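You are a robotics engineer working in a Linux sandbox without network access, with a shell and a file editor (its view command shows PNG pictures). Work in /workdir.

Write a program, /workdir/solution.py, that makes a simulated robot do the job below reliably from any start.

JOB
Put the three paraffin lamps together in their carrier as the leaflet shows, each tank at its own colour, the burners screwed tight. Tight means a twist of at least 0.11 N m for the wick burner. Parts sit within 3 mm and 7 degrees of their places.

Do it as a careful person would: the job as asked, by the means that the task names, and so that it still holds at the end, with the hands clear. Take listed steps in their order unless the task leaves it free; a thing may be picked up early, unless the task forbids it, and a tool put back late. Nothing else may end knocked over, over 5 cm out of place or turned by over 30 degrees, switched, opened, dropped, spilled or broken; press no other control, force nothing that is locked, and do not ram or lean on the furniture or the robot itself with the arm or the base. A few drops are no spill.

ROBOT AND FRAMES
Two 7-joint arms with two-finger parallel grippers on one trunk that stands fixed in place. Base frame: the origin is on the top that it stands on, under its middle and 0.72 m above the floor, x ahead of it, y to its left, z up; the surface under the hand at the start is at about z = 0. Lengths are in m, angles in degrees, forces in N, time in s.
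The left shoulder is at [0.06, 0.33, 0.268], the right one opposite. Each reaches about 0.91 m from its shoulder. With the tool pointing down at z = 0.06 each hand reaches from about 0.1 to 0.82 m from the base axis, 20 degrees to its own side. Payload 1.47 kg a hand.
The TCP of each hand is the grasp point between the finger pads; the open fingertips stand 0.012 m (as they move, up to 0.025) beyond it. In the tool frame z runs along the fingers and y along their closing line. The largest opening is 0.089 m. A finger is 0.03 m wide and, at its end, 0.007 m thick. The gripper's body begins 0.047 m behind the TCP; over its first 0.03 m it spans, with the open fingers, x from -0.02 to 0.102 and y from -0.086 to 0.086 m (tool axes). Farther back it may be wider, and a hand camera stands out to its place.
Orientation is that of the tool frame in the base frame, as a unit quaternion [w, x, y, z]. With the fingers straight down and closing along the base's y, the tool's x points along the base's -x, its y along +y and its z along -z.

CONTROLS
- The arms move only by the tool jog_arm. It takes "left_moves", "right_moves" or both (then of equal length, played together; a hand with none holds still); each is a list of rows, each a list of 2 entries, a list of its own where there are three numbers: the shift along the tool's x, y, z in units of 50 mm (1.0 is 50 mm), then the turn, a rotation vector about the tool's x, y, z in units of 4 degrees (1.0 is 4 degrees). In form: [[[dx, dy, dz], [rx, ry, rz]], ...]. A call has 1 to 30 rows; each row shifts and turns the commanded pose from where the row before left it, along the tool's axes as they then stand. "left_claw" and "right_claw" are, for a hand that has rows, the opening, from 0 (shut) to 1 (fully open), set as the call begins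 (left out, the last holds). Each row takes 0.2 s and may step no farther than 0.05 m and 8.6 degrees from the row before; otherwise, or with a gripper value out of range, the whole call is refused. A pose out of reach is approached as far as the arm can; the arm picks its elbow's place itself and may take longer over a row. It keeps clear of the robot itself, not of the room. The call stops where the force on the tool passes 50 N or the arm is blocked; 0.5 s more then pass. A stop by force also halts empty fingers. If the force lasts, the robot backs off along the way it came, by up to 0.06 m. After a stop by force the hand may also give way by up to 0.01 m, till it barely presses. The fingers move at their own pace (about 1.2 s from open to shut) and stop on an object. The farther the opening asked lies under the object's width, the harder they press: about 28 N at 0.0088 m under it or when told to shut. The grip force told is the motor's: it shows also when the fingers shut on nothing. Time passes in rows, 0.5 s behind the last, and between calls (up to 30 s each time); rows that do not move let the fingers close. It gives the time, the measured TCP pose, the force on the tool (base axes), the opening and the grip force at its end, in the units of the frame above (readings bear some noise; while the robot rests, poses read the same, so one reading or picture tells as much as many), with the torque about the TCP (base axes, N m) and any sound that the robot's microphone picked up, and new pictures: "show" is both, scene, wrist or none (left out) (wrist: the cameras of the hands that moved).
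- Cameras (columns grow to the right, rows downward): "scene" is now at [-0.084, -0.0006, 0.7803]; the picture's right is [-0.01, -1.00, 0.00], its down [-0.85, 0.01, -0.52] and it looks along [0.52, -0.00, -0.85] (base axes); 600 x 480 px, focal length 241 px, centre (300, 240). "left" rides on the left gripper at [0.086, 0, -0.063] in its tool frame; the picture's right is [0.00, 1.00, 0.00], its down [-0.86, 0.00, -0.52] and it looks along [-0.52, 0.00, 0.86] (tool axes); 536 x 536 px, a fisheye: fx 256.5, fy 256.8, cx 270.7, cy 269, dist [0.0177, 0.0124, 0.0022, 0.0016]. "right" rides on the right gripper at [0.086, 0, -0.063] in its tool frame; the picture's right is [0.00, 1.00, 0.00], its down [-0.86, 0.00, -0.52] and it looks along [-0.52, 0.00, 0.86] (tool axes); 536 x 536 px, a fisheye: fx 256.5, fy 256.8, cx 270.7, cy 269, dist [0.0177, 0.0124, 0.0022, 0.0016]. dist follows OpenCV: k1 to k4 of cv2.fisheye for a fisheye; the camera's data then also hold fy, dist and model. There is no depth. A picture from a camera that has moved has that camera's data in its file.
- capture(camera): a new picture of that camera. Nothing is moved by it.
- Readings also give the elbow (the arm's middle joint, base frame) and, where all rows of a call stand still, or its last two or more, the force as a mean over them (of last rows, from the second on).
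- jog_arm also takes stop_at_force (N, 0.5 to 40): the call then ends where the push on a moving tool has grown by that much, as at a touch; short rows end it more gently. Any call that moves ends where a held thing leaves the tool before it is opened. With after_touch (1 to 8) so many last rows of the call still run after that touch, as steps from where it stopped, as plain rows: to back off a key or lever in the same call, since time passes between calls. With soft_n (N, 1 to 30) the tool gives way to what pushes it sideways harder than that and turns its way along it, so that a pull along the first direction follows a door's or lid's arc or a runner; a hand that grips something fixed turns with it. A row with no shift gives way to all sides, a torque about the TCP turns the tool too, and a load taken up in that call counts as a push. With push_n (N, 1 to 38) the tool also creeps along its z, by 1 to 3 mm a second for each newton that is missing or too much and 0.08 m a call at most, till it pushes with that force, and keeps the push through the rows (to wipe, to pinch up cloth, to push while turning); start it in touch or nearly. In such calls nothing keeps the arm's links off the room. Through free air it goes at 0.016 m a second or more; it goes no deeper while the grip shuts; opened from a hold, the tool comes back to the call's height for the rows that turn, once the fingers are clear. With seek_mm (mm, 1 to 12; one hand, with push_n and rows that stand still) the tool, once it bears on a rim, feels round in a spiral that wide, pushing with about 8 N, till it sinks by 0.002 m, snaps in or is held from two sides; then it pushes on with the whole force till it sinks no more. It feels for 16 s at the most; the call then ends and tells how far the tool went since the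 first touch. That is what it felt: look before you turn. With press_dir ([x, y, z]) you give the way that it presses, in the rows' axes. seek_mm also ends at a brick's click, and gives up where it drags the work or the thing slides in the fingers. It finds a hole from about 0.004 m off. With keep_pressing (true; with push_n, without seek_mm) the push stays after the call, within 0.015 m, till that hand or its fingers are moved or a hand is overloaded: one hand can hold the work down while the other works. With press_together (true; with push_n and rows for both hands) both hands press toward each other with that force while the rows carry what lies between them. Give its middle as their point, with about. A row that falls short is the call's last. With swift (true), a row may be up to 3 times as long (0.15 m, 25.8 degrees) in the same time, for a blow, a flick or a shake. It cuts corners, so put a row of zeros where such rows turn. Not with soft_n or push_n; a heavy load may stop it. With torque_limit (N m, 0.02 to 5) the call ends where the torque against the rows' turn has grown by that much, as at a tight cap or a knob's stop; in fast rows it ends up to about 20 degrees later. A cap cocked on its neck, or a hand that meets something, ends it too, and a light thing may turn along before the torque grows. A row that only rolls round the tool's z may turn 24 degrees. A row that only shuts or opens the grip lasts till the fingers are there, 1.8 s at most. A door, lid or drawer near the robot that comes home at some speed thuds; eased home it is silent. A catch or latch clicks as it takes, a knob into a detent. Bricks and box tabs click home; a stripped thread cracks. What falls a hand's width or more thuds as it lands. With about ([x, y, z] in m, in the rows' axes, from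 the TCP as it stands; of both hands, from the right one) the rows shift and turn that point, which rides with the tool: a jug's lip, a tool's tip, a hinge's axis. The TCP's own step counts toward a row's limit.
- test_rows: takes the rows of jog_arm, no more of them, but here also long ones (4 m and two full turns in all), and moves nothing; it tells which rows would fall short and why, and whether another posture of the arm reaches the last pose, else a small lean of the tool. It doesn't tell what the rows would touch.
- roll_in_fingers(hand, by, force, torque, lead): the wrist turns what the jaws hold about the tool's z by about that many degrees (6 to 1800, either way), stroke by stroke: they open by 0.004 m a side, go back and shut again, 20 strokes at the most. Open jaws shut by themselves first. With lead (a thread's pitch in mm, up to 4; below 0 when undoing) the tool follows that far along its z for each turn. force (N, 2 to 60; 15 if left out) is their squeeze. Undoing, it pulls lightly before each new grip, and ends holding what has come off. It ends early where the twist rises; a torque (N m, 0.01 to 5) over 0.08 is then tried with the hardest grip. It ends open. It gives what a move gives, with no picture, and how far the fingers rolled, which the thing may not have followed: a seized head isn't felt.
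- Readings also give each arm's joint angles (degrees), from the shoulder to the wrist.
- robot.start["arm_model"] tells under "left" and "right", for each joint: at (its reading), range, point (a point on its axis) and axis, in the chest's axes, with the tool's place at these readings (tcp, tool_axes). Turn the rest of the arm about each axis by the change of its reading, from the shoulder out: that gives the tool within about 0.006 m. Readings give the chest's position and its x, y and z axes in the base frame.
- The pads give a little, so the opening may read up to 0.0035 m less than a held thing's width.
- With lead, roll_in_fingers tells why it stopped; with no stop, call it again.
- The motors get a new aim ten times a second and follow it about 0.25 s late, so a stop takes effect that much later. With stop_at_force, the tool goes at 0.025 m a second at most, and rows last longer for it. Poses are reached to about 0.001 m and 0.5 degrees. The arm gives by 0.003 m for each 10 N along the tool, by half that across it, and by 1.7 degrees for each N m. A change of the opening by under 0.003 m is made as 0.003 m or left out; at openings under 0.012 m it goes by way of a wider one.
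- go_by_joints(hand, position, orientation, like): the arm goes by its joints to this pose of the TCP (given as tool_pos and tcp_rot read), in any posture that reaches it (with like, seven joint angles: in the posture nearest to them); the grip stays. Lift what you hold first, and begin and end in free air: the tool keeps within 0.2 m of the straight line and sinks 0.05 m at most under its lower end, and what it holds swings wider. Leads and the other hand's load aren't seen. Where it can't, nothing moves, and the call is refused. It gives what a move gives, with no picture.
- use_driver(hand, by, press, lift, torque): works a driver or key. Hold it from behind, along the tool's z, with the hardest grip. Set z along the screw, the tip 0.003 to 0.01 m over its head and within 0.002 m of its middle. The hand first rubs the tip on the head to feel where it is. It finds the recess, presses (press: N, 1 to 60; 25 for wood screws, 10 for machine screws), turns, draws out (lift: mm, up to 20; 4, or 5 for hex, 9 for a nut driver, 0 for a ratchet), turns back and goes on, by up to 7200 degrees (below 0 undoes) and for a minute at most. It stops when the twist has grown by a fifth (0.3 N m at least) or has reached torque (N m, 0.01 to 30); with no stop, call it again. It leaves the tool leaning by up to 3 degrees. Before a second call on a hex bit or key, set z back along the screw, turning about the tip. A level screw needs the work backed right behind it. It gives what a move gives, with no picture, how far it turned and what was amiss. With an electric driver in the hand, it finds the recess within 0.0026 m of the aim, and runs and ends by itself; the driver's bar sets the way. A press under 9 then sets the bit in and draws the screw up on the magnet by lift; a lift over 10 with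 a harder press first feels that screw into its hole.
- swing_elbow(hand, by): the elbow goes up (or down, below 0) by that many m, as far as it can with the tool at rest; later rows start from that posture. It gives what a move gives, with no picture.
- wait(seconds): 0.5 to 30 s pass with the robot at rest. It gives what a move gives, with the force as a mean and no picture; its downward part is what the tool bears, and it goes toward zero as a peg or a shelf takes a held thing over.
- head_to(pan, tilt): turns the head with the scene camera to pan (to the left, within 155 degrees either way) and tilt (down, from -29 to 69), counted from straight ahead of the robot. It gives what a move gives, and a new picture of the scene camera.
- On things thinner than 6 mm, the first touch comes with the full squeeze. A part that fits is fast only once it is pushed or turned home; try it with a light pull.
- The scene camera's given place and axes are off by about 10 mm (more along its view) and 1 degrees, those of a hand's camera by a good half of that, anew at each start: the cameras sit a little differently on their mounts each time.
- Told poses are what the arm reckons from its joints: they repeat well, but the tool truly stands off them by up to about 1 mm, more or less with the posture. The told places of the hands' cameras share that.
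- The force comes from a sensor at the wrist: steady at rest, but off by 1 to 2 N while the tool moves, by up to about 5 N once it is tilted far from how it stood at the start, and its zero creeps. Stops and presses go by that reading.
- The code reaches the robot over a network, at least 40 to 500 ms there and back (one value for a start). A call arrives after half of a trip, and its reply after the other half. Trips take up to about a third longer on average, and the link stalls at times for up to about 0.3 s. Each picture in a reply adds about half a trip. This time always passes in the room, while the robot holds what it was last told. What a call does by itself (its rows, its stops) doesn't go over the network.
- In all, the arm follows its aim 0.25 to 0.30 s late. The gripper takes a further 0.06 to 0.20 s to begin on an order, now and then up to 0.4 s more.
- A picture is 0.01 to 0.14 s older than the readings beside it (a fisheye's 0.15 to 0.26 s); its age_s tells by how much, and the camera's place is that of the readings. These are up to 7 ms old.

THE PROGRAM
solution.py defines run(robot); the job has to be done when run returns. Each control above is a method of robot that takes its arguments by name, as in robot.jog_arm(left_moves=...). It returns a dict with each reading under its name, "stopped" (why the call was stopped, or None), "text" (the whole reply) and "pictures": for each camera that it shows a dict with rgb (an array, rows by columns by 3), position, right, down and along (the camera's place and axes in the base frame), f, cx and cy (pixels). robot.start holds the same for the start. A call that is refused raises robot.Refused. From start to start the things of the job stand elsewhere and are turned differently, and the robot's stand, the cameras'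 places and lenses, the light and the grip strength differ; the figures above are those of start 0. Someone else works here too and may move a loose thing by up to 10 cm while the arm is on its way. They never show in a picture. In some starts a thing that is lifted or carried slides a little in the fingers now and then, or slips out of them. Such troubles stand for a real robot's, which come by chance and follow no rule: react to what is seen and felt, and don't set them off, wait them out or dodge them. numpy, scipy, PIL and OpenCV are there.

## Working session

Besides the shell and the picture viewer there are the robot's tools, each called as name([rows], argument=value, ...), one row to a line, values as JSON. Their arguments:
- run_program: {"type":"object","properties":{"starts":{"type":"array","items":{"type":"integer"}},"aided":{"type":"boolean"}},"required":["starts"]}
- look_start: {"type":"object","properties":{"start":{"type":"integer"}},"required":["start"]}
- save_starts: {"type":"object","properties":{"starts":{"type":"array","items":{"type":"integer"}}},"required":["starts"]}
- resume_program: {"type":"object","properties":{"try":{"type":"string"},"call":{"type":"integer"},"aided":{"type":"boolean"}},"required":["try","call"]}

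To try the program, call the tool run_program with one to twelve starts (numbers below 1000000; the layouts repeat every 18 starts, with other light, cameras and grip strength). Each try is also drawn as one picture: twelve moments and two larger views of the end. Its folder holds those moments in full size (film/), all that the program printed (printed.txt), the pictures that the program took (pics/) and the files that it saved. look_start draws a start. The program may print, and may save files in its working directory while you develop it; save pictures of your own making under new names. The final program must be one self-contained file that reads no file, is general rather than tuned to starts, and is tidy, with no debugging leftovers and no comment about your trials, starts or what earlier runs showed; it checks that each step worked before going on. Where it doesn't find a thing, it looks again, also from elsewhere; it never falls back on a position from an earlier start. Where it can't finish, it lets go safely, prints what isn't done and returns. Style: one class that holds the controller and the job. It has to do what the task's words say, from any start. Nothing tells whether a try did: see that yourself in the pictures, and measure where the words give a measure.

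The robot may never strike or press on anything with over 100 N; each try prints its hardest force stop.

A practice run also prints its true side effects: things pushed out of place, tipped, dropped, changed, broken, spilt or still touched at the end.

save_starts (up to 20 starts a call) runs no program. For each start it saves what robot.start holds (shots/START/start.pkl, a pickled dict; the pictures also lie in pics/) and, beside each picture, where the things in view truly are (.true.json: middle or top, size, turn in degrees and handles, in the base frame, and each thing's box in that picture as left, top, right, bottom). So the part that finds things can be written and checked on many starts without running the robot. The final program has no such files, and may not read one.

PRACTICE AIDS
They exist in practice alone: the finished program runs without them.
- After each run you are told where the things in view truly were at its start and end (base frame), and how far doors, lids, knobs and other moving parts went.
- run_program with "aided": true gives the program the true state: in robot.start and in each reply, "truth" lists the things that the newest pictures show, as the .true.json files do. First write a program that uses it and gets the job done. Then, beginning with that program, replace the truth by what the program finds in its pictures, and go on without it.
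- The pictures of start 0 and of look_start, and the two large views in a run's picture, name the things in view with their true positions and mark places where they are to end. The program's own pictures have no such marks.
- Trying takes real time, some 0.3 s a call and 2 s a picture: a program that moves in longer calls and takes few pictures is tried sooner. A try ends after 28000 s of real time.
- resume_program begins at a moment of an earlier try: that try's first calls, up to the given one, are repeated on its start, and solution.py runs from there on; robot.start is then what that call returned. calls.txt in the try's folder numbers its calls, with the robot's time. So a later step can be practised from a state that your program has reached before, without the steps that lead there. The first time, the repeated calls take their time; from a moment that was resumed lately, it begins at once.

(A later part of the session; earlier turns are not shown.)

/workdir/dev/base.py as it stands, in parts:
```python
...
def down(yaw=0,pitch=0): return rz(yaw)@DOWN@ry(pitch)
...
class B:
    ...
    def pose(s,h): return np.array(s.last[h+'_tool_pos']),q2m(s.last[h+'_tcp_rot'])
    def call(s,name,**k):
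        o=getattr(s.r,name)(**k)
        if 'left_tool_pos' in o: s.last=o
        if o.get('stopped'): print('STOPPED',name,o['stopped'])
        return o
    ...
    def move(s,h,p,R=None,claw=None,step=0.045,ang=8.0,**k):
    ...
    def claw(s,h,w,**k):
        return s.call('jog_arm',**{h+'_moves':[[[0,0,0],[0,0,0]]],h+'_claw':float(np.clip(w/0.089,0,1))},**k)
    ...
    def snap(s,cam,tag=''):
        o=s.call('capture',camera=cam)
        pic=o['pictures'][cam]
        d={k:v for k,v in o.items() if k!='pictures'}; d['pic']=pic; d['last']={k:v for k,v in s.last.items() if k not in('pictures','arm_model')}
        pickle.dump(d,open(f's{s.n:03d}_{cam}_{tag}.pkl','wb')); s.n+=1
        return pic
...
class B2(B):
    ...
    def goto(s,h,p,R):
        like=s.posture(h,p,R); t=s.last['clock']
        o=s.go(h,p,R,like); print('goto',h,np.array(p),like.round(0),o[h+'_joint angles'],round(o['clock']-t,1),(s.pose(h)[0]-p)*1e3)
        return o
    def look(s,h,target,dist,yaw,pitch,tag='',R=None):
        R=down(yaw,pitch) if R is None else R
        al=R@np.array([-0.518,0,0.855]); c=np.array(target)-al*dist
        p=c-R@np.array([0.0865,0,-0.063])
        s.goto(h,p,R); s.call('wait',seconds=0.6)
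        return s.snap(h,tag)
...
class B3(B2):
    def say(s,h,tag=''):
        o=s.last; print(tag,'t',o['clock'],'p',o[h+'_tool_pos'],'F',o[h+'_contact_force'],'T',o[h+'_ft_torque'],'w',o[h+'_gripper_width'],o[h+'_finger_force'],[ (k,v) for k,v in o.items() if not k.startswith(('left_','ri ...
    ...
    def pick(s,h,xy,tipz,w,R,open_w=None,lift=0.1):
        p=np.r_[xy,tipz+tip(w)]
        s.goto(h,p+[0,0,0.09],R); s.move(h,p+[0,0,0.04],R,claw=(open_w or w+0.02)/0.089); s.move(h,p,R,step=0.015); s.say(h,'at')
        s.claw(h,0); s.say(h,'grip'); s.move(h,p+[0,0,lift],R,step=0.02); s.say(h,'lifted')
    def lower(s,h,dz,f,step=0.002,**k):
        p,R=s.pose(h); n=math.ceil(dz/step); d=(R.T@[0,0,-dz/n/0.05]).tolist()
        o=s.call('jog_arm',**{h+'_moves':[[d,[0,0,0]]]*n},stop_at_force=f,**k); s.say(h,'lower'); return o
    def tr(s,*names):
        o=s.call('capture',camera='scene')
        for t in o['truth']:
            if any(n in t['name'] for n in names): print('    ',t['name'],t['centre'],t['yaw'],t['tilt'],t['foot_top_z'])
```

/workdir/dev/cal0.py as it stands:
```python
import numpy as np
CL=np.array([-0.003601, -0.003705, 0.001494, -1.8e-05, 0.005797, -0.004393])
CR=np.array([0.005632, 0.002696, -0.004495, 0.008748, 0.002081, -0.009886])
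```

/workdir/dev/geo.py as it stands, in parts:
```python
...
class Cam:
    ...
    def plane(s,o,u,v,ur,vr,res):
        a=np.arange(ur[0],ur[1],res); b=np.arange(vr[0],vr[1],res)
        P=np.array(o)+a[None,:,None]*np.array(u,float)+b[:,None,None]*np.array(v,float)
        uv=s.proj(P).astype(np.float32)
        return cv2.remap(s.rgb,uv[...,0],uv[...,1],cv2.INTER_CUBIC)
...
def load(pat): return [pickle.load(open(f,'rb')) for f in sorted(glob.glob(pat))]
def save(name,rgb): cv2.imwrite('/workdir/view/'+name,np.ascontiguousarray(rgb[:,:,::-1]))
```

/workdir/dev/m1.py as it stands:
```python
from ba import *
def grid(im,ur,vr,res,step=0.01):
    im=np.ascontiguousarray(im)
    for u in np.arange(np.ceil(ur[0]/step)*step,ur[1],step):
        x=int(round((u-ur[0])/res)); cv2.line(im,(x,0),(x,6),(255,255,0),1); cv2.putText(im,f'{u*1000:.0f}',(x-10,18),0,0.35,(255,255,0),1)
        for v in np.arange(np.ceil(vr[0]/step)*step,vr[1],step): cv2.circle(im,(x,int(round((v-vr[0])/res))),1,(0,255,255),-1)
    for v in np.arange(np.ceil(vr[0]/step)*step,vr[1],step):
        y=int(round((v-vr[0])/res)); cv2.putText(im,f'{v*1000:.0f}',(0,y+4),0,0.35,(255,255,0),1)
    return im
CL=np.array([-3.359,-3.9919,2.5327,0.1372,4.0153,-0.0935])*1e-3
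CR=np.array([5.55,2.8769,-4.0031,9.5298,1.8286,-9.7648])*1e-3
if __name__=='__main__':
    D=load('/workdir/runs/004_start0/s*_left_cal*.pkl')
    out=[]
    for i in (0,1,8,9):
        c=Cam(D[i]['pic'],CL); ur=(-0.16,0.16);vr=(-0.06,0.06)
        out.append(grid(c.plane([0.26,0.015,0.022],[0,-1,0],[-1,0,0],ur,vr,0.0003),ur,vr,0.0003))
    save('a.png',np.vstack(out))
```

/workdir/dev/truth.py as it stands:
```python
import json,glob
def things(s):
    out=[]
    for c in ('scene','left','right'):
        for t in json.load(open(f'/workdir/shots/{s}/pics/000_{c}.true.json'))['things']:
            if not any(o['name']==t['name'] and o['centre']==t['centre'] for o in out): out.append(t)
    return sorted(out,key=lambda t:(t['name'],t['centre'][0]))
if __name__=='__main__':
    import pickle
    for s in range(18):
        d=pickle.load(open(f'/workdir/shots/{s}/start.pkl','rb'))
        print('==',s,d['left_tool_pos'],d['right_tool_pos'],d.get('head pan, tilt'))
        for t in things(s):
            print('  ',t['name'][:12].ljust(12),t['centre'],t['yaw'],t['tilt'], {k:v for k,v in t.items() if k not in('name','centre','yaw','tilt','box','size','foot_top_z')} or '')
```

View /workdir/view/a.png

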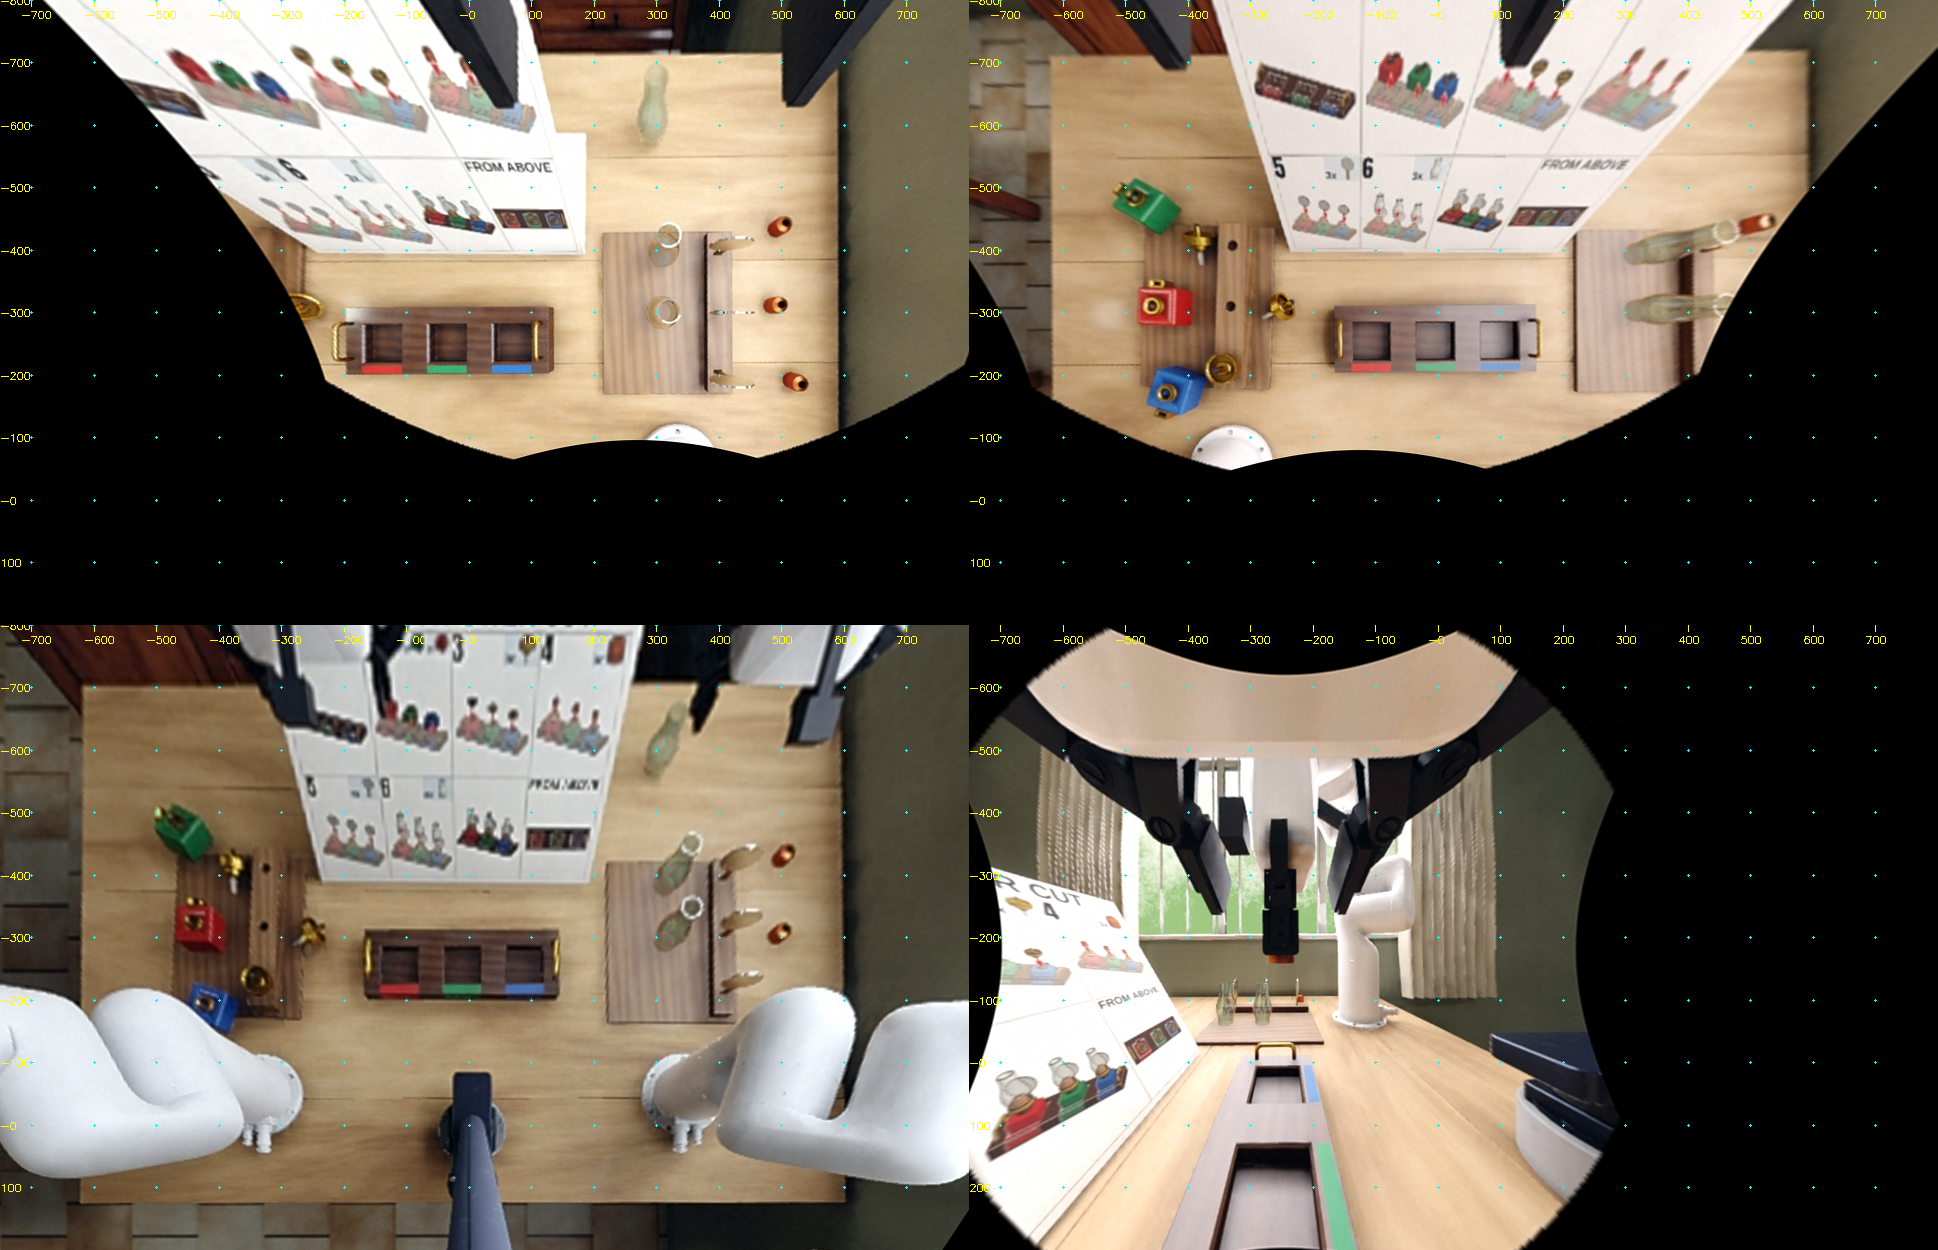

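```bash
cd /workdir/dev; python3 - <<'E'
from m1 import *
from cal0 import *
from truth import things
out=[]
def pic(s,c): return pickle.load(open(f'../shots/{s}/start.pkl','rb'))['pictures'][c]
car=lambda s:np.array([t['centre'] for t in things(s) if 'carrier' in t['name']][0])*[1,1,0]
views=[(Cam(load('/workdir/runs/007_start0/s002*')[0]['pic'],CL),car(0)),(Cam(pic(14,'scene')),car(14)),(Cam(pic(13,'scene')),car(13)),(Cam(pic(0,'scene')),car(0)),(Cam(pic(6,'scene')),car(6)),(Cam(pic(6,'right')),car(6))]
ur=(-0.9,0.8);vr=(-0.55,0.1);res=0.0019
for c,o in views: out.append(grid(c.plane(o+[0,-0.70,0],[-1,0,0],[0,0,-1],ur,vr,res),ur,vr,res,0.1)); print(c.p-o)
save('a.png',np.vstack([np.hstack(out[i:i+2]) for i in(0,2,4)]))
E
```

```text
[-0.014   0.1138  0.1785]
[-0.9918  1.0536  1.2855]
[-0.5483  0.7569  1.1685]
[-0.344  -0.0156  0.7803]
[-0.489  -0.3917  1.4465]
[-0.16   -0.6256  0.3482]
```

View /workdir/view/a.png

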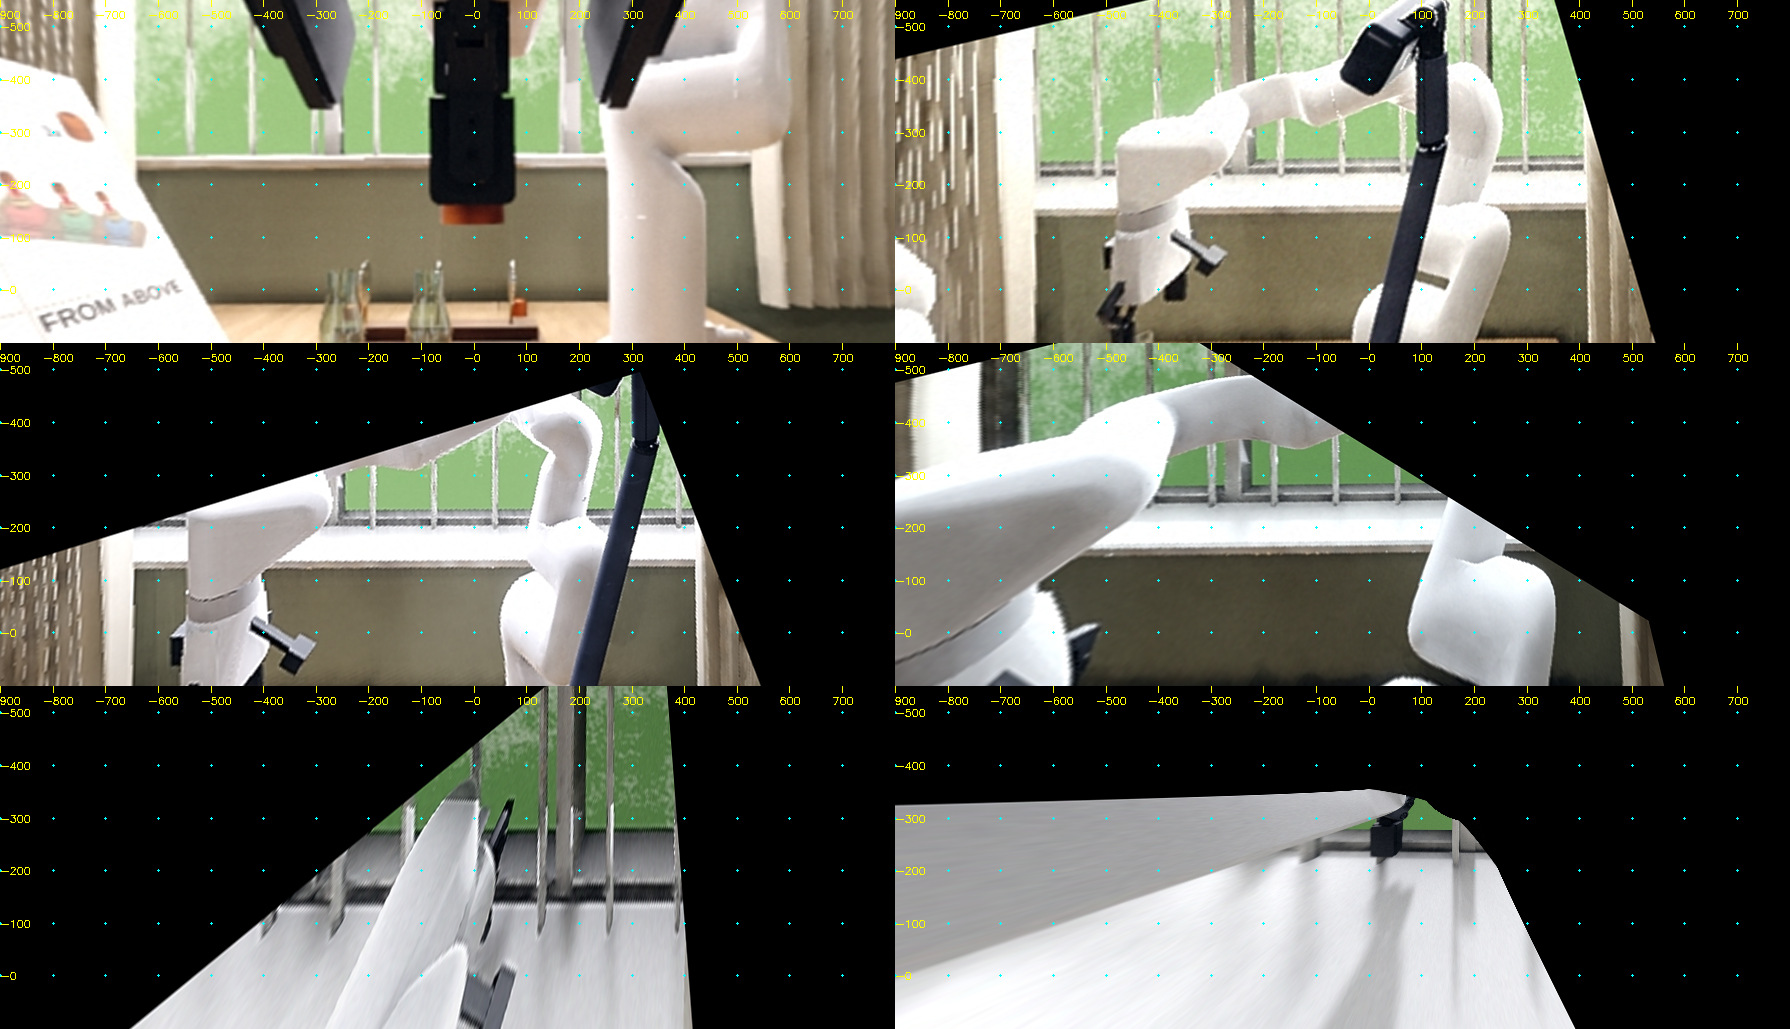

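```bash
cd /workdir; tail -5 runs/007_start0/calls.txt; cat > dev/ex5.py <<'E'
def run(robot):
    b=B3(robot); L,Rr='left','right'
    P=np.array([0.2563,0.113])
    b.goto(Rr,[0.3,-0.1,0.25],down(-90))
    b.look(Rr,[0.299,-0.387,0.06],0.22,-30,0,'refl')
    b.pick(Rr,[0.299,-0.387],0.068,0.003,down(-90),open_w=0.025); b.snap(Rr,'refl_held')
    b.goto(Rr,[0.25,-0.05,0.24],down(-90))
    b.look(L,[0.25,-0.05,0.19],0.2,-90,-58,'refl_side')
    b.move(Rr,[0.25,-0.05,0.24],down(0)); b.snap(L,'refl_side90'); b.move(Rr,[0.25,-0.05,0.24],down(-90))
    b.move(L,b.pose(L)[0]+[0,0.15,0.05]); b.goto(L,[0.3,0.38,0.3],down(0))
    S=P+[0.032,0]
    b.goto(Rr,np.r_[S,0.19],down(-90)); b.move(Rr,np.r_[S,0.15],down(-90)); b.snap(Rr,'refl_over')
    b.lower(Rr,0.04,5); b.call('wait',seconds=0.5); b.say(Rr); b.snap(Rr,'refl_in'); b.tr('refl','red')
    b.claw(Rr,0.015); b.move(Rr,np.r_[S,0.19],down(-90)); b.snap(Rr,'refl_left');b.tr('refl','red')
    b.goto(Rr,[0.3,-0.1,0.25],down(-90))
    b.pick(Rr,[0.3,-0.303],0.008+0.076,0.031,down(-90),lift=0.14); b.snap(Rr,'chim_held')
    b.goto(Rr,[0.25,-0.05,0.24],down(-90))
    b.look(L,[0.25,-0.05,0.19],0.2,-90,-58,'chim_side')
    b.move(Rr,[0.25,-0.05,0.24],down(0)); b.snap(L,'chim_side90')
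    b.move(L,b.pose(L)[0]+[0,0.15,0.05]); b.goto(L,[0.3,0.38,0.3],down(0))
    b.goto(Rr,np.r_[P,0.25],down(0)); b.move(Rr,np.r_[P,0.205],down(0)); b.snap(Rr,'chim_over')
    b.move(Rr,np.r_[P,0.188],down(0),step=0.01); b.snap(Rr,'chim_over2')
    b.lower(Rr,0.03,4); b.call('wait',seconds=0.5); b.say(Rr); b.snap(Rr,'chim_in'); b.tr('chim','red')
    b.claw(Rr,0.05); b.move(Rr,np.r_[P,0.24],down(0)); b.snap(Rr,'chim_left');b.tr('chim','red','dome','refl','burner')
    b.look(Rr,[0.26,0.11,0.08],0.25,0,-20,'lamp')
    b.goto(Rr,[0.35,-0.2,0.35],down(-90))
    b.look(Rr,[0.35,-0.58,0.23],0.25,-90,-30,'sill')
    b.look(Rr,[0.35,-0.58,0.23],0.25,-90,-58,'sill')
    b.goto(Rr,[0.35,-0.47,0.36],down(-90)); b.snap(Rr,'sill')
E
cat dev/base.py dev/ex5.py > solution.py
```

```text
82 220.7 s capture
83 222.2 s jog_arm
84 223.3 s jog_arm
85 223.4 s capture
86 223.6 s capture
```

```bash
cd /workdir; ls; ls dev runs; cat dev/base.py; cat dev/ex5.py
```

```text
dev
pics
runs
shots
solution.py
start0
view
dev:
ba.py
base.py
cal0.py
ex1.py
ex2.py
ex3.py
ex4.py
ex5.py
geo.py
kin.py
m1.py
m2.py
m3.py
m4.py
sheet.py
truth.py
v.py

runs:
002_start1
003_start0
004_start0
005_start0
006_start0
007_start0
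import math, time, json, pickle
import numpy as np, cv2
from scipy.spatial.transform import Rotation as Rot
np.set_printoptions(precision=4,suppress=True,linewidth=200)
def rz(a): return Rot.from_euler('z',a,degrees=True).as_matrix()
def ry(a): return Rot.from_euler('y',a,degrees=True).as_matrix()
def rx(a): return Rot.from_euler('x',a,degrees=True).as_matrix()
DOWN=np.diag([-1.,1,-1])
def down(yaw=0,pitch=0): return rz(yaw)@DOWN@ry(pitch)
def q2m(q): return Rot.from_quat([q[1],q[2],q[3],q[0]]).as_matrix()
def m2q(R):
    q=Rot.from_matrix(R).as_quat(); return [float(q[3]),float(q[0]),float(q[1]),float(q[2])]
class B:
    def __init__(s,robot):
        s.r=robot; s.last=robot.start; s.n=0; s.truth=robot.start.get('truth')
    def pose(s,h): return np.array(s.last[h+'_tool_pos']),q2m(s.last[h+'_tcp_rot'])
    def call(s,name,**k):
        o=getattr(s.r,name)(**k)
        if 'left_tool_pos' in o: s.last=o
        if o.get('stopped'): print('STOPPED',name,o['stopped'])
        return o
    def rows(s,h,p,R,step=0.045,ang=8.0):
        p0,R0=s.pose(h); p=np.array(p,float)
        rv=Rot.from_matrix(R0.T@R).as_rotvec()
        n=max(1,math.ceil(np.linalg.norm(p-p0)/step),math.ceil(np.degrees(np.linalg.norm(rv))/ang))
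        out=[]
        for i in range(n):
            Ri=R0@Rot.from_rotvec(rv*i/n).as_matrix()
            out.append([(Ri.T@(p-p0)/n/0.05).tolist(),(np.degrees(rv)/n/4).tolist()])
        return out
    def move(s,h,p,R=None,claw=None,step=0.045,ang=8.0,**k):
        if R is None: R=s.pose(h)[1]
        rows=s.rows(h,p,R,step,ang)
        while rows:
            a={h+'_moves':rows[:30]}; rows=rows[30:]
            if claw is not None: a[h+'_claw']=claw
            o=s.call('jog_arm',**a,**k)
            if o.get('stopped'): break
        q,Q=s.pose(h)
        e=q-np.array(p); ea=np.degrees(Rot.from_matrix(R.T@Q).magnitude())
        if np.linalg.norm(e)>0.002 or ea>1: print('  off',h,e,ea)
        return o
    def claw(s,h,w,**k):
        return s.call('jog_arm',**{h+'_moves':[[[0,0,0],[0,0,0]]],h+'_claw':float(np.clip(w/0.089,0,1))},**k)
    def go(s,h,p,R,like=None):
        a=dict(hand=h,position=[float(v) for v in p],orientation=m2q(R))
        if like is not None: a['like']=[float(v) for v in like]
        return s.call('go_by_joints',**a)
    def snap(s,cam,tag=''):
        o=s.call('capture',camera=cam)
        pic=o['pictures'][cam]
        d={k:v for k,v in o.items() if k!='pictures'}; d['pic']=pic; d['last']={k:v for k,v in s.last.items() if k not in('pictures','arm_model')}
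        pickle.dump(d,open(f's{s.n:03d}_{cam}_{tag}.pkl','wb')); s.n+=1
        return pic
    def view(s,h,target,dist,yaw,pitch,tag=''):
        R=down(yaw,pitch); al=R@np.array([-0.518,0,0.855]); c=np.array(target)-al*dist
        p=c-R@np.array([0.086,0,-0.063])
        s.move(h,p,R); print(tag,p,s.last[h+'_joint angles'])
        return s.snap(h,tag)
import numpy as np
from scipy.spatial.transform import Rotation as Rot
class Arm:
    def __init__(s,model,chest):
        s.at=np.radians(model['at']); s.lim=np.radians(model['range'])
        s.pt=np.array(model['point'])+chest; s.ax=np.array(model['axis']); s.ax/=np.linalg.norm(s.ax,axis=1)[:,None]
        s.tcp=np.array(model['tcp'])+chest; s.R=np.array(model['tool_axes']).T
        s.K=np.array([np.cross(np.eye(3),a) for a in s.ax])
    def fk(s,q):
        q=np.atleast_2d(q); d=q-s.at; n=len(q)
        R=np.tile(np.eye(3),(n,1,1)); t=np.zeros((n,3)); P=np.zeros((n,7,3)); A=P.copy()
        for j in range(7):
            P[:,j]=R@s.pt[j]+t; A[:,j]=R@s.ax[j]
            Rj=np.eye(3)+np.sin(d[:,j])[:,None,None]*s.K[j]+(1-np.cos(d[:,j]))[:,None,None]*(s.K[j]@s.K[j])
            R=R@Rj; t=P[:,j]-R@s.pt[j]
        return R@s.tcp+t,R@s.R,P,A
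    def ik(s,p,R,q,it=30,W=None):
        q=np.atleast_2d(q).astype(float).copy(); W=np.ones(7) if W is None else W
        for _ in range(it):
            x,Q,P,A=s.fk(q)
            e=np.concatenate([p-x,Rot.from_matrix(R@Q.transpose(0,2,1)).as_rotvec()*0.3],1)
            J=np.concatenate([np.cross(A,x[:,None]-P),A*0.3],2)*W[None,:,None]
            dq=(J@np.linalg.solve(J.transpose(0,2,1)@J+1e-4*np.eye(6),e[...,None]))[...,0]*W
            q+=dq*np.minimum(1,0.4/np.maximum(np.abs(dq).max(1),1e-9))[:,None]
            q=np.clip(q,s.lim[:,0],s.lim[:,1])
        return q,np.linalg.norm(e,axis=1)
class B2(B):
    def __init__(s,robot):
        super().__init__(robot)
        st=robot.start
        if 'arm_model' not in st: st=pickle.load(open('/workdir/shots/0/start.pkl','rb'))
        s.arm={h:Arm(st['arm_model'][h],np.array(st['chest position'])) for h in('left','right')}
        s.rng=np.random.default_rng(0)
    def q(s,h): return np.radians(s.last[h+'_joint angles'])
    def posture(s,h,p,R):
        a=s.arm[h]; seeds=s.rng.uniform(a.lim[:,0],a.lim[:,1],(120,7)); seeds[:,1]*=0.4; seeds[:,2]*=0.5; seeds[:,4]*=0.4; seeds[:,3]=2; seeds[:,5]=1.3
        seeds[0]=s.q(h)
        q,e=a.ik(np.array(p,float),R,seeds,40); q=q[e<2e-4]
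        _,_,P,_=a.fk(q)
        marg=np.minimum(q-a.lim[:,0],a.lim[:,1]-q)
        c=0.5*q[:,2]**2+0.2*q[:,4]**2+(np.maximum(0,0.35-marg)**2).sum(1)*20+np.maximum(0,-0.42-P[:,3,1])*30+np.maximum(0,0.42-P[:,3,2])*20+0.05*((q-s.q(h))**2).sum(1)
        return np.degrees(q[np.argmin(c)])
    def goto(s,h,p,R):
        like=s.posture(h,p,R); t=s.last['clock']
        o=s.go(h,p,R,like); print('goto',h,np.array(p),like.round(0),o[h+'_joint angles'],round(o['clock']-t,1),(s.pose(h)[0]-p)*1e3)
        return o
    def look(s,h,target,dist,yaw,pitch,tag='',R=None):
        R=down(yaw,pitch) if R is None else R
        al=R@np.array([-0.518,0,0.855]); c=np.array(target)-al*dist
        p=c-R@np.array([0.0865,0,-0.063])
        s.goto(h,p,R); s.call('wait',seconds=0.6)
        return s.snap(h,tag)
def tip(w): return 0.012+math.sqrt(0.055**2-(0.035465-(0.089-w)/2)**2)-0.042
class B3(B2):
    def say(s,h,tag=''):
        o=s.last; print(tag,'t',o['clock'],'p',o[h+'_tool_pos'],'F',o[h+'_contact_force'],'T',o[h+'_ft_torque'],'w',o[h+'_gripper_width'],o[h+'_finger_force'],[ (k,v) for k,v in o.items() if not k.startswith(('left_','right_','chest','head','clock','text','pictures','truth','stopped'))],o.get('stopped') or '')
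    def exact(s,h,p,R,**k):
        s.move(h,p,R,**k)
    def pick(s,h,xy,tipz,w,R,open_w=None,lift=0.1):
        p=np.r_[xy,tipz+tip(w)]
        s.goto(h,p+[0,0,0.09],R); s.move(h,p+[0,0,0.04],R,claw=(open_w or w+0.02)/0.089); s.move(h,p,R,step=0.015); s.say(h,'at')
        s.claw(h,0); s.say(h,'grip'); s.move(h,p+[0,0,lift],R,step=0.02); s.say(h,'lifted')
    def lower(s,h,dz,f,step=0.002,**k):
        p,R=s.pose(h); n=math.ceil(dz/step); d=(R.T@[0,0,-dz/n/0.05]).tolist()
        o=s.call('jog_arm',**{h+'_moves':[[d,[0,0,0]]]*n},stop_at_force=f,**k); s.say(h,'lower'); return o
    def tr(s,*names):
        o=s.call('capture',camera='scene')
        for t in o['truth']:
            if any(n in t['name'] for n in names): print('    ',t['name'],t['centre'],t['yaw'],t['tilt'],t['foot_top_z'])
def run(robot):
    b=B3(robot); L,Rr='left','right'
    P=np.array([0.2563,0.113])
    b.goto(Rr,[0.3,-0.1,0.25],down(-90))
    b.look(Rr,[0.299,-0.387,0.06],0.22,-30,0,'refl')
    b.pick(Rr,[0.299,-0.387],0.068,0.003,down(-90),open_w=0.025); b.snap(Rr,'refl_held')
    b.goto(Rr,[0.25,-0.05,0.24],down(-90))
    b.look(L,[0.25,-0.05,0.19],0.2,-90,-58,'refl_side')
    b.move(Rr,[0.25,-0.05,0.24],down(0)); b.snap(L,'refl_side90'); b.move(Rr,[0.25,-0.05,0.24],down(-90))
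    b.move(L,b.pose(L)[0]+[0,0.15,0.05]); b.goto(L,[0.3,0.38,0.3],down(0))
    S=P+[0.032,0]
    b.goto(Rr,np.r_[S,0.19],down(-90)); b.move(Rr,np.r_[S,0.15],down(-90)); b.snap(Rr,'refl_over')
    b.lower(Rr,0.04,5); b.call('wait',seconds=0.5); b.say(Rr); b.snap(Rr,'refl_in'); b.tr('refl','red')
    b.claw(Rr,0.015); b.move(Rr,np.r_[S,0.19],down(-90)); b.snap(Rr,'refl_left');b.tr('refl','red')
    b.goto(Rr,[0.3,-0.1,0.25],down(-90))
    b.pick(Rr,[0.3,-0.303],0.008+0.076,0.031,down(-90),lift=0.14); b.snap(Rr,'chim_held')
    b.goto(Rr,[0.25,-0.05,0.24],down(-90))
    b.look(L,[0.25,-0.05,0.19],0.2,-90,-58,'chim_side')
    b.move(Rr,[0.25,-0.05,0.24],down(0)); b.snap(L,'chim_side90')
    b.move(L,b.pose(L)[0]+[0,0.15,0.05]); b.goto(L,[0.3,0.38,0.3],down(0))
    b.goto(Rr,np.r_[P,0.25],down(0)); b.move(Rr,np.r_[P,0.205],down(0)); b.snap(Rr,'chim_over')
    b.move(Rr,np.r_[P,0.188],down(0),step=0.01); b.snap(Rr,'chim_over2')
    b.lower(Rr,0.03,4); b.call('wait',seconds=0.5); b.say(Rr); b.snap(Rr,'chim_in'); b.tr('chim','red')
    b.claw(Rr,0.05); b.move(Rr,np.r_[P,0.24],down(0)); b.snap(Rr,'chim_left');b.tr('chim','red','dome','refl','burner')
    b.look(Rr,[0.26,0.11,0.08],0.25,0,-20,'lamp')
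    b.goto(Rr,[0.35,-0.2,0.35],down(-90))
    b.look(Rr,[0.35,-0.58,0.23],0.25,-90,-30,'sill')
    b.look(Rr,[0.35,-0.58,0.23],0.25,-90,-58,'sill')
    b.goto(Rr,[0.35,-0.47,0.36],down(-90)); b.snap(Rr,'sill')
```

```bash
cd /workdir; cat dev/kin.py dev/geo.py dev/truth.py dev/m4.py dev/sheet.py
```

```text
import numpy as np
from scipy.spatial.transform import Rotation as Rot
class Arm:
    def __init__(s,model,chest):
        s.at=np.radians(model['at']); s.lim=np.radians(model['range'])
        s.pt=np.array(model['point'])+chest; s.ax=np.array(model['axis']); s.ax/=np.linalg.norm(s.ax,axis=1)[:,None]
        s.tcp=np.array(model['tcp'])+chest; s.R=np.array(model['tool_axes']).T
        s.K=np.array([np.cross(np.eye(3),a) for a in s.ax])
    def fk(s,q):
        q=np.atleast_2d(q); d=q-s.at; n=len(q)
        R=np.tile(np.eye(3),(n,1,1)); t=np.zeros((n,3)); P=np.zeros((n,7,3)); A=P.copy()
        for j in range(7):
            P[:,j]=R@s.pt[j]+t; A[:,j]=R@s.ax[j]
            Rj=np.eye(3)+np.sin(d[:,j])[:,None,None]*s.K[j]+(1-np.cos(d[:,j]))[:,None,None]*(s.K[j]@s.K[j])
            R=R@Rj; t=P[:,j]-R@s.pt[j]
        return R@s.tcp+t,R@s.R,P,A
    def ik(s,p,R,q,it=30,W=None):
        q=np.atleast_2d(q).astype(float).copy(); W=np.ones(7) if W is None else W
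        for _ in range(it):
            x,Q,P,A=s.fk(q)
            e=np.concatenate([p-x,Rot.from_matrix(R@Q.transpose(0,2,1)).as_rotvec()*0.3],1)
            J=np.concatenate([np.cross(A,x[:,None]-P),A*0.3],2)*W[None,:,None]
            dq=(J@np.linalg.solve(J.transpose(0,2,1)@J+1e-4*np.eye(6),e[...,None]))[...,0]*W
            q+=dq*np.minimum(1,0.4/np.maximum(np.abs(dq).max(1),1e-9))[:,None]
            q=np.clip(q,s.lim[:,0],s.lim[:,1])
        return q,np.linalg.norm(e,axis=1)
import numpy as np, cv2, pickle, glob, json
from scipy.spatial.transform import Rotation as Rot
np.set_printoptions(precision=4,suppress=True,linewidth=200)
def q2m(q): return Rot.from_quat([q[1],q[2],q[3],q[0]]).as_matrix()
class Cam:
    def __init__(s,pic,corr=None):
        s.pic=pic; s.rgb=pic['rgb']
        R=np.array([pic['right'],pic['down'],pic['along']],float).T
        u,_,v=np.linalg.svd(R); s.R0=u@v; s.p0=np.array(pic['position'],float)
        s.f=np.array([pic['f'],pic.get('fy',pic['f'])]); s.c=np.array([pic['cx'],pic['cy']]); s.k=pic.get('dist')
        s.set(np.zeros(6) if corr is None else corr)
    def set(s,c):
        s.p=s.p0+s.R0@c[:3]; s.R=s.R0@Rot.from_rotvec(c[3:6]).as_matrix(); return s
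    def proj(s,P):
        X=(np.asarray(P,float)-s.p)@s.R
        if s.k is None: return X[...,:2]/X[...,2:]*s.f+s.c
        r=np.hypot(X[...,0],X[...,1]); t=np.arctan2(r,X[...,2]); t2=t*t;k=s.k
        td=t*(1+t2*(k[0]+t2*(k[1]+t2*(k[2]+t2*k[3]))))
        return X[...,:2]*(td/np.maximum(r,1e-12))[...,None]*s.f+s.c
    def ray(s,uv):
        m=(np.asarray(uv,float)-s.c)/s.f
        if s.k is None:
            d=np.concatenate([m,np.ones_like(m[...,:1])],-1); d/=np.linalg.norm(d,axis=-1,keepdims=True); return d@s.R.T
        td=np.linalg.norm(m,axis=-1); t=td.copy(); k=s.k
        for _ in range(12):
            t2=t*t; t=td/(1+t2*(k[0]+t2*(k[1]+t2*(k[2]+t2*k[3]))))
        d=np.concatenate([m*(np.sin(t)/np.maximum(td,1e-12))[...,None],np.cos(t)[...,None]],-1)
        return d@s.R.T
    def onz(s,uv,z):
        d=s.ray(uv); return s.p+d*((z-s.p[2])/d[...,2])[...,None]
    def plane(s,o,u,v,ur,vr,res):
        a=np.arange(ur[0],ur[1],res); b=np.arange(vr[0],vr[1],res)
        P=np.array(o)+a[None,:,None]*np.array(u,float)+b[:,None,None]*np.array(v,float)
        uv=s.proj(P).astype(np.float32)
        return cv2.remap(s.rgb,uv[...,0],uv[...,1],cv2.INTER_CUBIC)
def tri(cams,uvs):
    A=np.zeros((3,3));b=np.zeros(3)
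    for c,uv in zip(cams,uvs):
        d=c.ray(uv); M=np.eye(3)-np.outer(d,d); A+=M;b+=M@c.p
    return np.linalg.solve(A,b)
def load(pat): return [pickle.load(open(f,'rb')) for f in sorted(glob.glob(pat))]
def save(name,rgb): cv2.imwrite('/workdir/view/'+name,np.ascontiguousarray(rgb[:,:,::-1]))
import json,glob
def things(s):
    out=[]
    for c in ('scene','left','right'):
        for t in json.load(open(f'/workdir/shots/{s}/pics/000_{c}.true.json'))['things']:
            if not any(o['name']==t['name'] and o['centre']==t['centre'] for o in out): out.append(t)
    return sorted(out,key=lambda t:(t['name'],t['centre'][0]))
if __name__=='__main__':
    import pickle
    for s in range(18):
        d=pickle.load(open(f'/workdir/shots/{s}/start.pkl','rb'))
        print('==',s,d['left_tool_pos'],d['right_tool_pos'],d.get('head pan, tilt'))
        for t in things(s):
            print('  ',t['name'][:12].ljust(12),t['centre'],t['yaw'],t['tilt'], {k:v for k,v in t.items() if k not in('name','centre','yaw','tilt','box','size','foot_top_z')} or '')
from geo import *; from kin import *
def caps(P,A,x,R,sg):
    S,U,E,W,F=P[1],P[2],P[3],P[4],P[6]
    u=(U-S)/0.293; f=A[4]*np.sign((W-E)@A[4]); K=W-f*0.3425; z=R[:,2]; W2=F-z*0.097
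    a2,a4,a6=A[1]*sg[0],A[3]*sg[1],A[5]*sg[2]
    base=S*[1,1,0]
    return [(base,S,0.05),(S,S+a2*0.09,0.055),(S+a2*0.09,S+a2*0.09+u*0.15,0.052),(S+a2*0.09+u*0.15,S+u*0.15,0.052),(S+u*0.15,S+u*0.2,0.05),
      (S+u*0.2,E,0.05),(E,E+a4*0.085,0.052),(E+a4*0.085,K+f*0.05+a4*0.075,0.045),(K+f*0.05+a4*0.075,K+f*0.06,0.045),(K+f*0.06,K+f*0.19,0.045),(K+f*0.19,W+a6*0.065-f*0.07,0.035),(W+a6*0.065-f*0.07,W+a6*0.065,0.04),(W+a6*0.065,W,0.045),(W,W2,0.045),(W2,F,0.042)]
out=[]
for s in (12,14,6,15):
    st=pickle.load(open(f'../shots/{s}/start.pkl','rb')); c=Cam(st['pictures']['scene']); im=cv2.resize(c.rgb,None,fx=1.6,fy=1.6)
    for h,sg in(('left',(-1,1,1)),('right',(1,-1,-1))):
        arm=Arm(st['arm_model'][h],np.array(st['chest position'])); x,R,P,A=arm.fk(arm.at)
        for a,b,r in caps(P[0],A[0],x[0],R[0],sg):
            cv2.line(im,tuple((c.proj(a)*1.6).astype(int).tolist()),tuple((c.proj(b)*1.6).astype(int).tolist()),(255,0,0),1)
            for p in(a,b): cv2.circle(im,tuple((c.proj(p)*1.6).astype(int).tolist()),int(r*c.f[0]*1.6/((p-c.p)@c.R[:,2])),(0,0,255),1)
    out.append(im)
save('a.png',np.vstack([np.hstack(out[:2]),np.hstack(out[2:])]))
import sys,cv2,numpy as np,pickle,glob,os
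# sheet.py out cols scale crop(x0,y0,x1,y1|-) rot(0/1) files...
out,cols,s,crop,rot=sys.argv[1],int(sys.argv[2]),float(sys.argv[3]),sys.argv[4],int(sys.argv[5])
ims=[]
for f in sys.argv[6:]:
    im=pickle.load(open(f,'rb'))['pic']['rgb'][:,:,::-1] if f.endswith('pkl') else cv2.imread(f)
    if crop!='-':
        x0,y0,x1,y1=map(int,crop.split(',')); im=im[y0:y1,x0:x1]
    if rot: im=im[::-1,::-1]
    im=cv2.resize(np.ascontiguousarray(im),None,fx=s,fy=s,interpolation=cv2.INTER_CUBIC if s>1 else cv2.INTER_AREA)
    cv2.putText(im,os.path.basename(f)[:-4],(4,14),0,0.5,(0,255,255),1)
    ims.append(im)
H=max(i.shape[0] for i in ims);W=max(i.shape[1] for i in ims)
ims=[cv2.copyMakeBorder(i,0,H-i.shape[0],0,W-i.shape[1],0) for i in ims]
while len(ims)%cols: ims.append(ims[0]*0)
cv2.imwrite(out,np.vstack([np.hstack(ims[i:i+cols]) for i in range(0,len(ims),cols)]))
```

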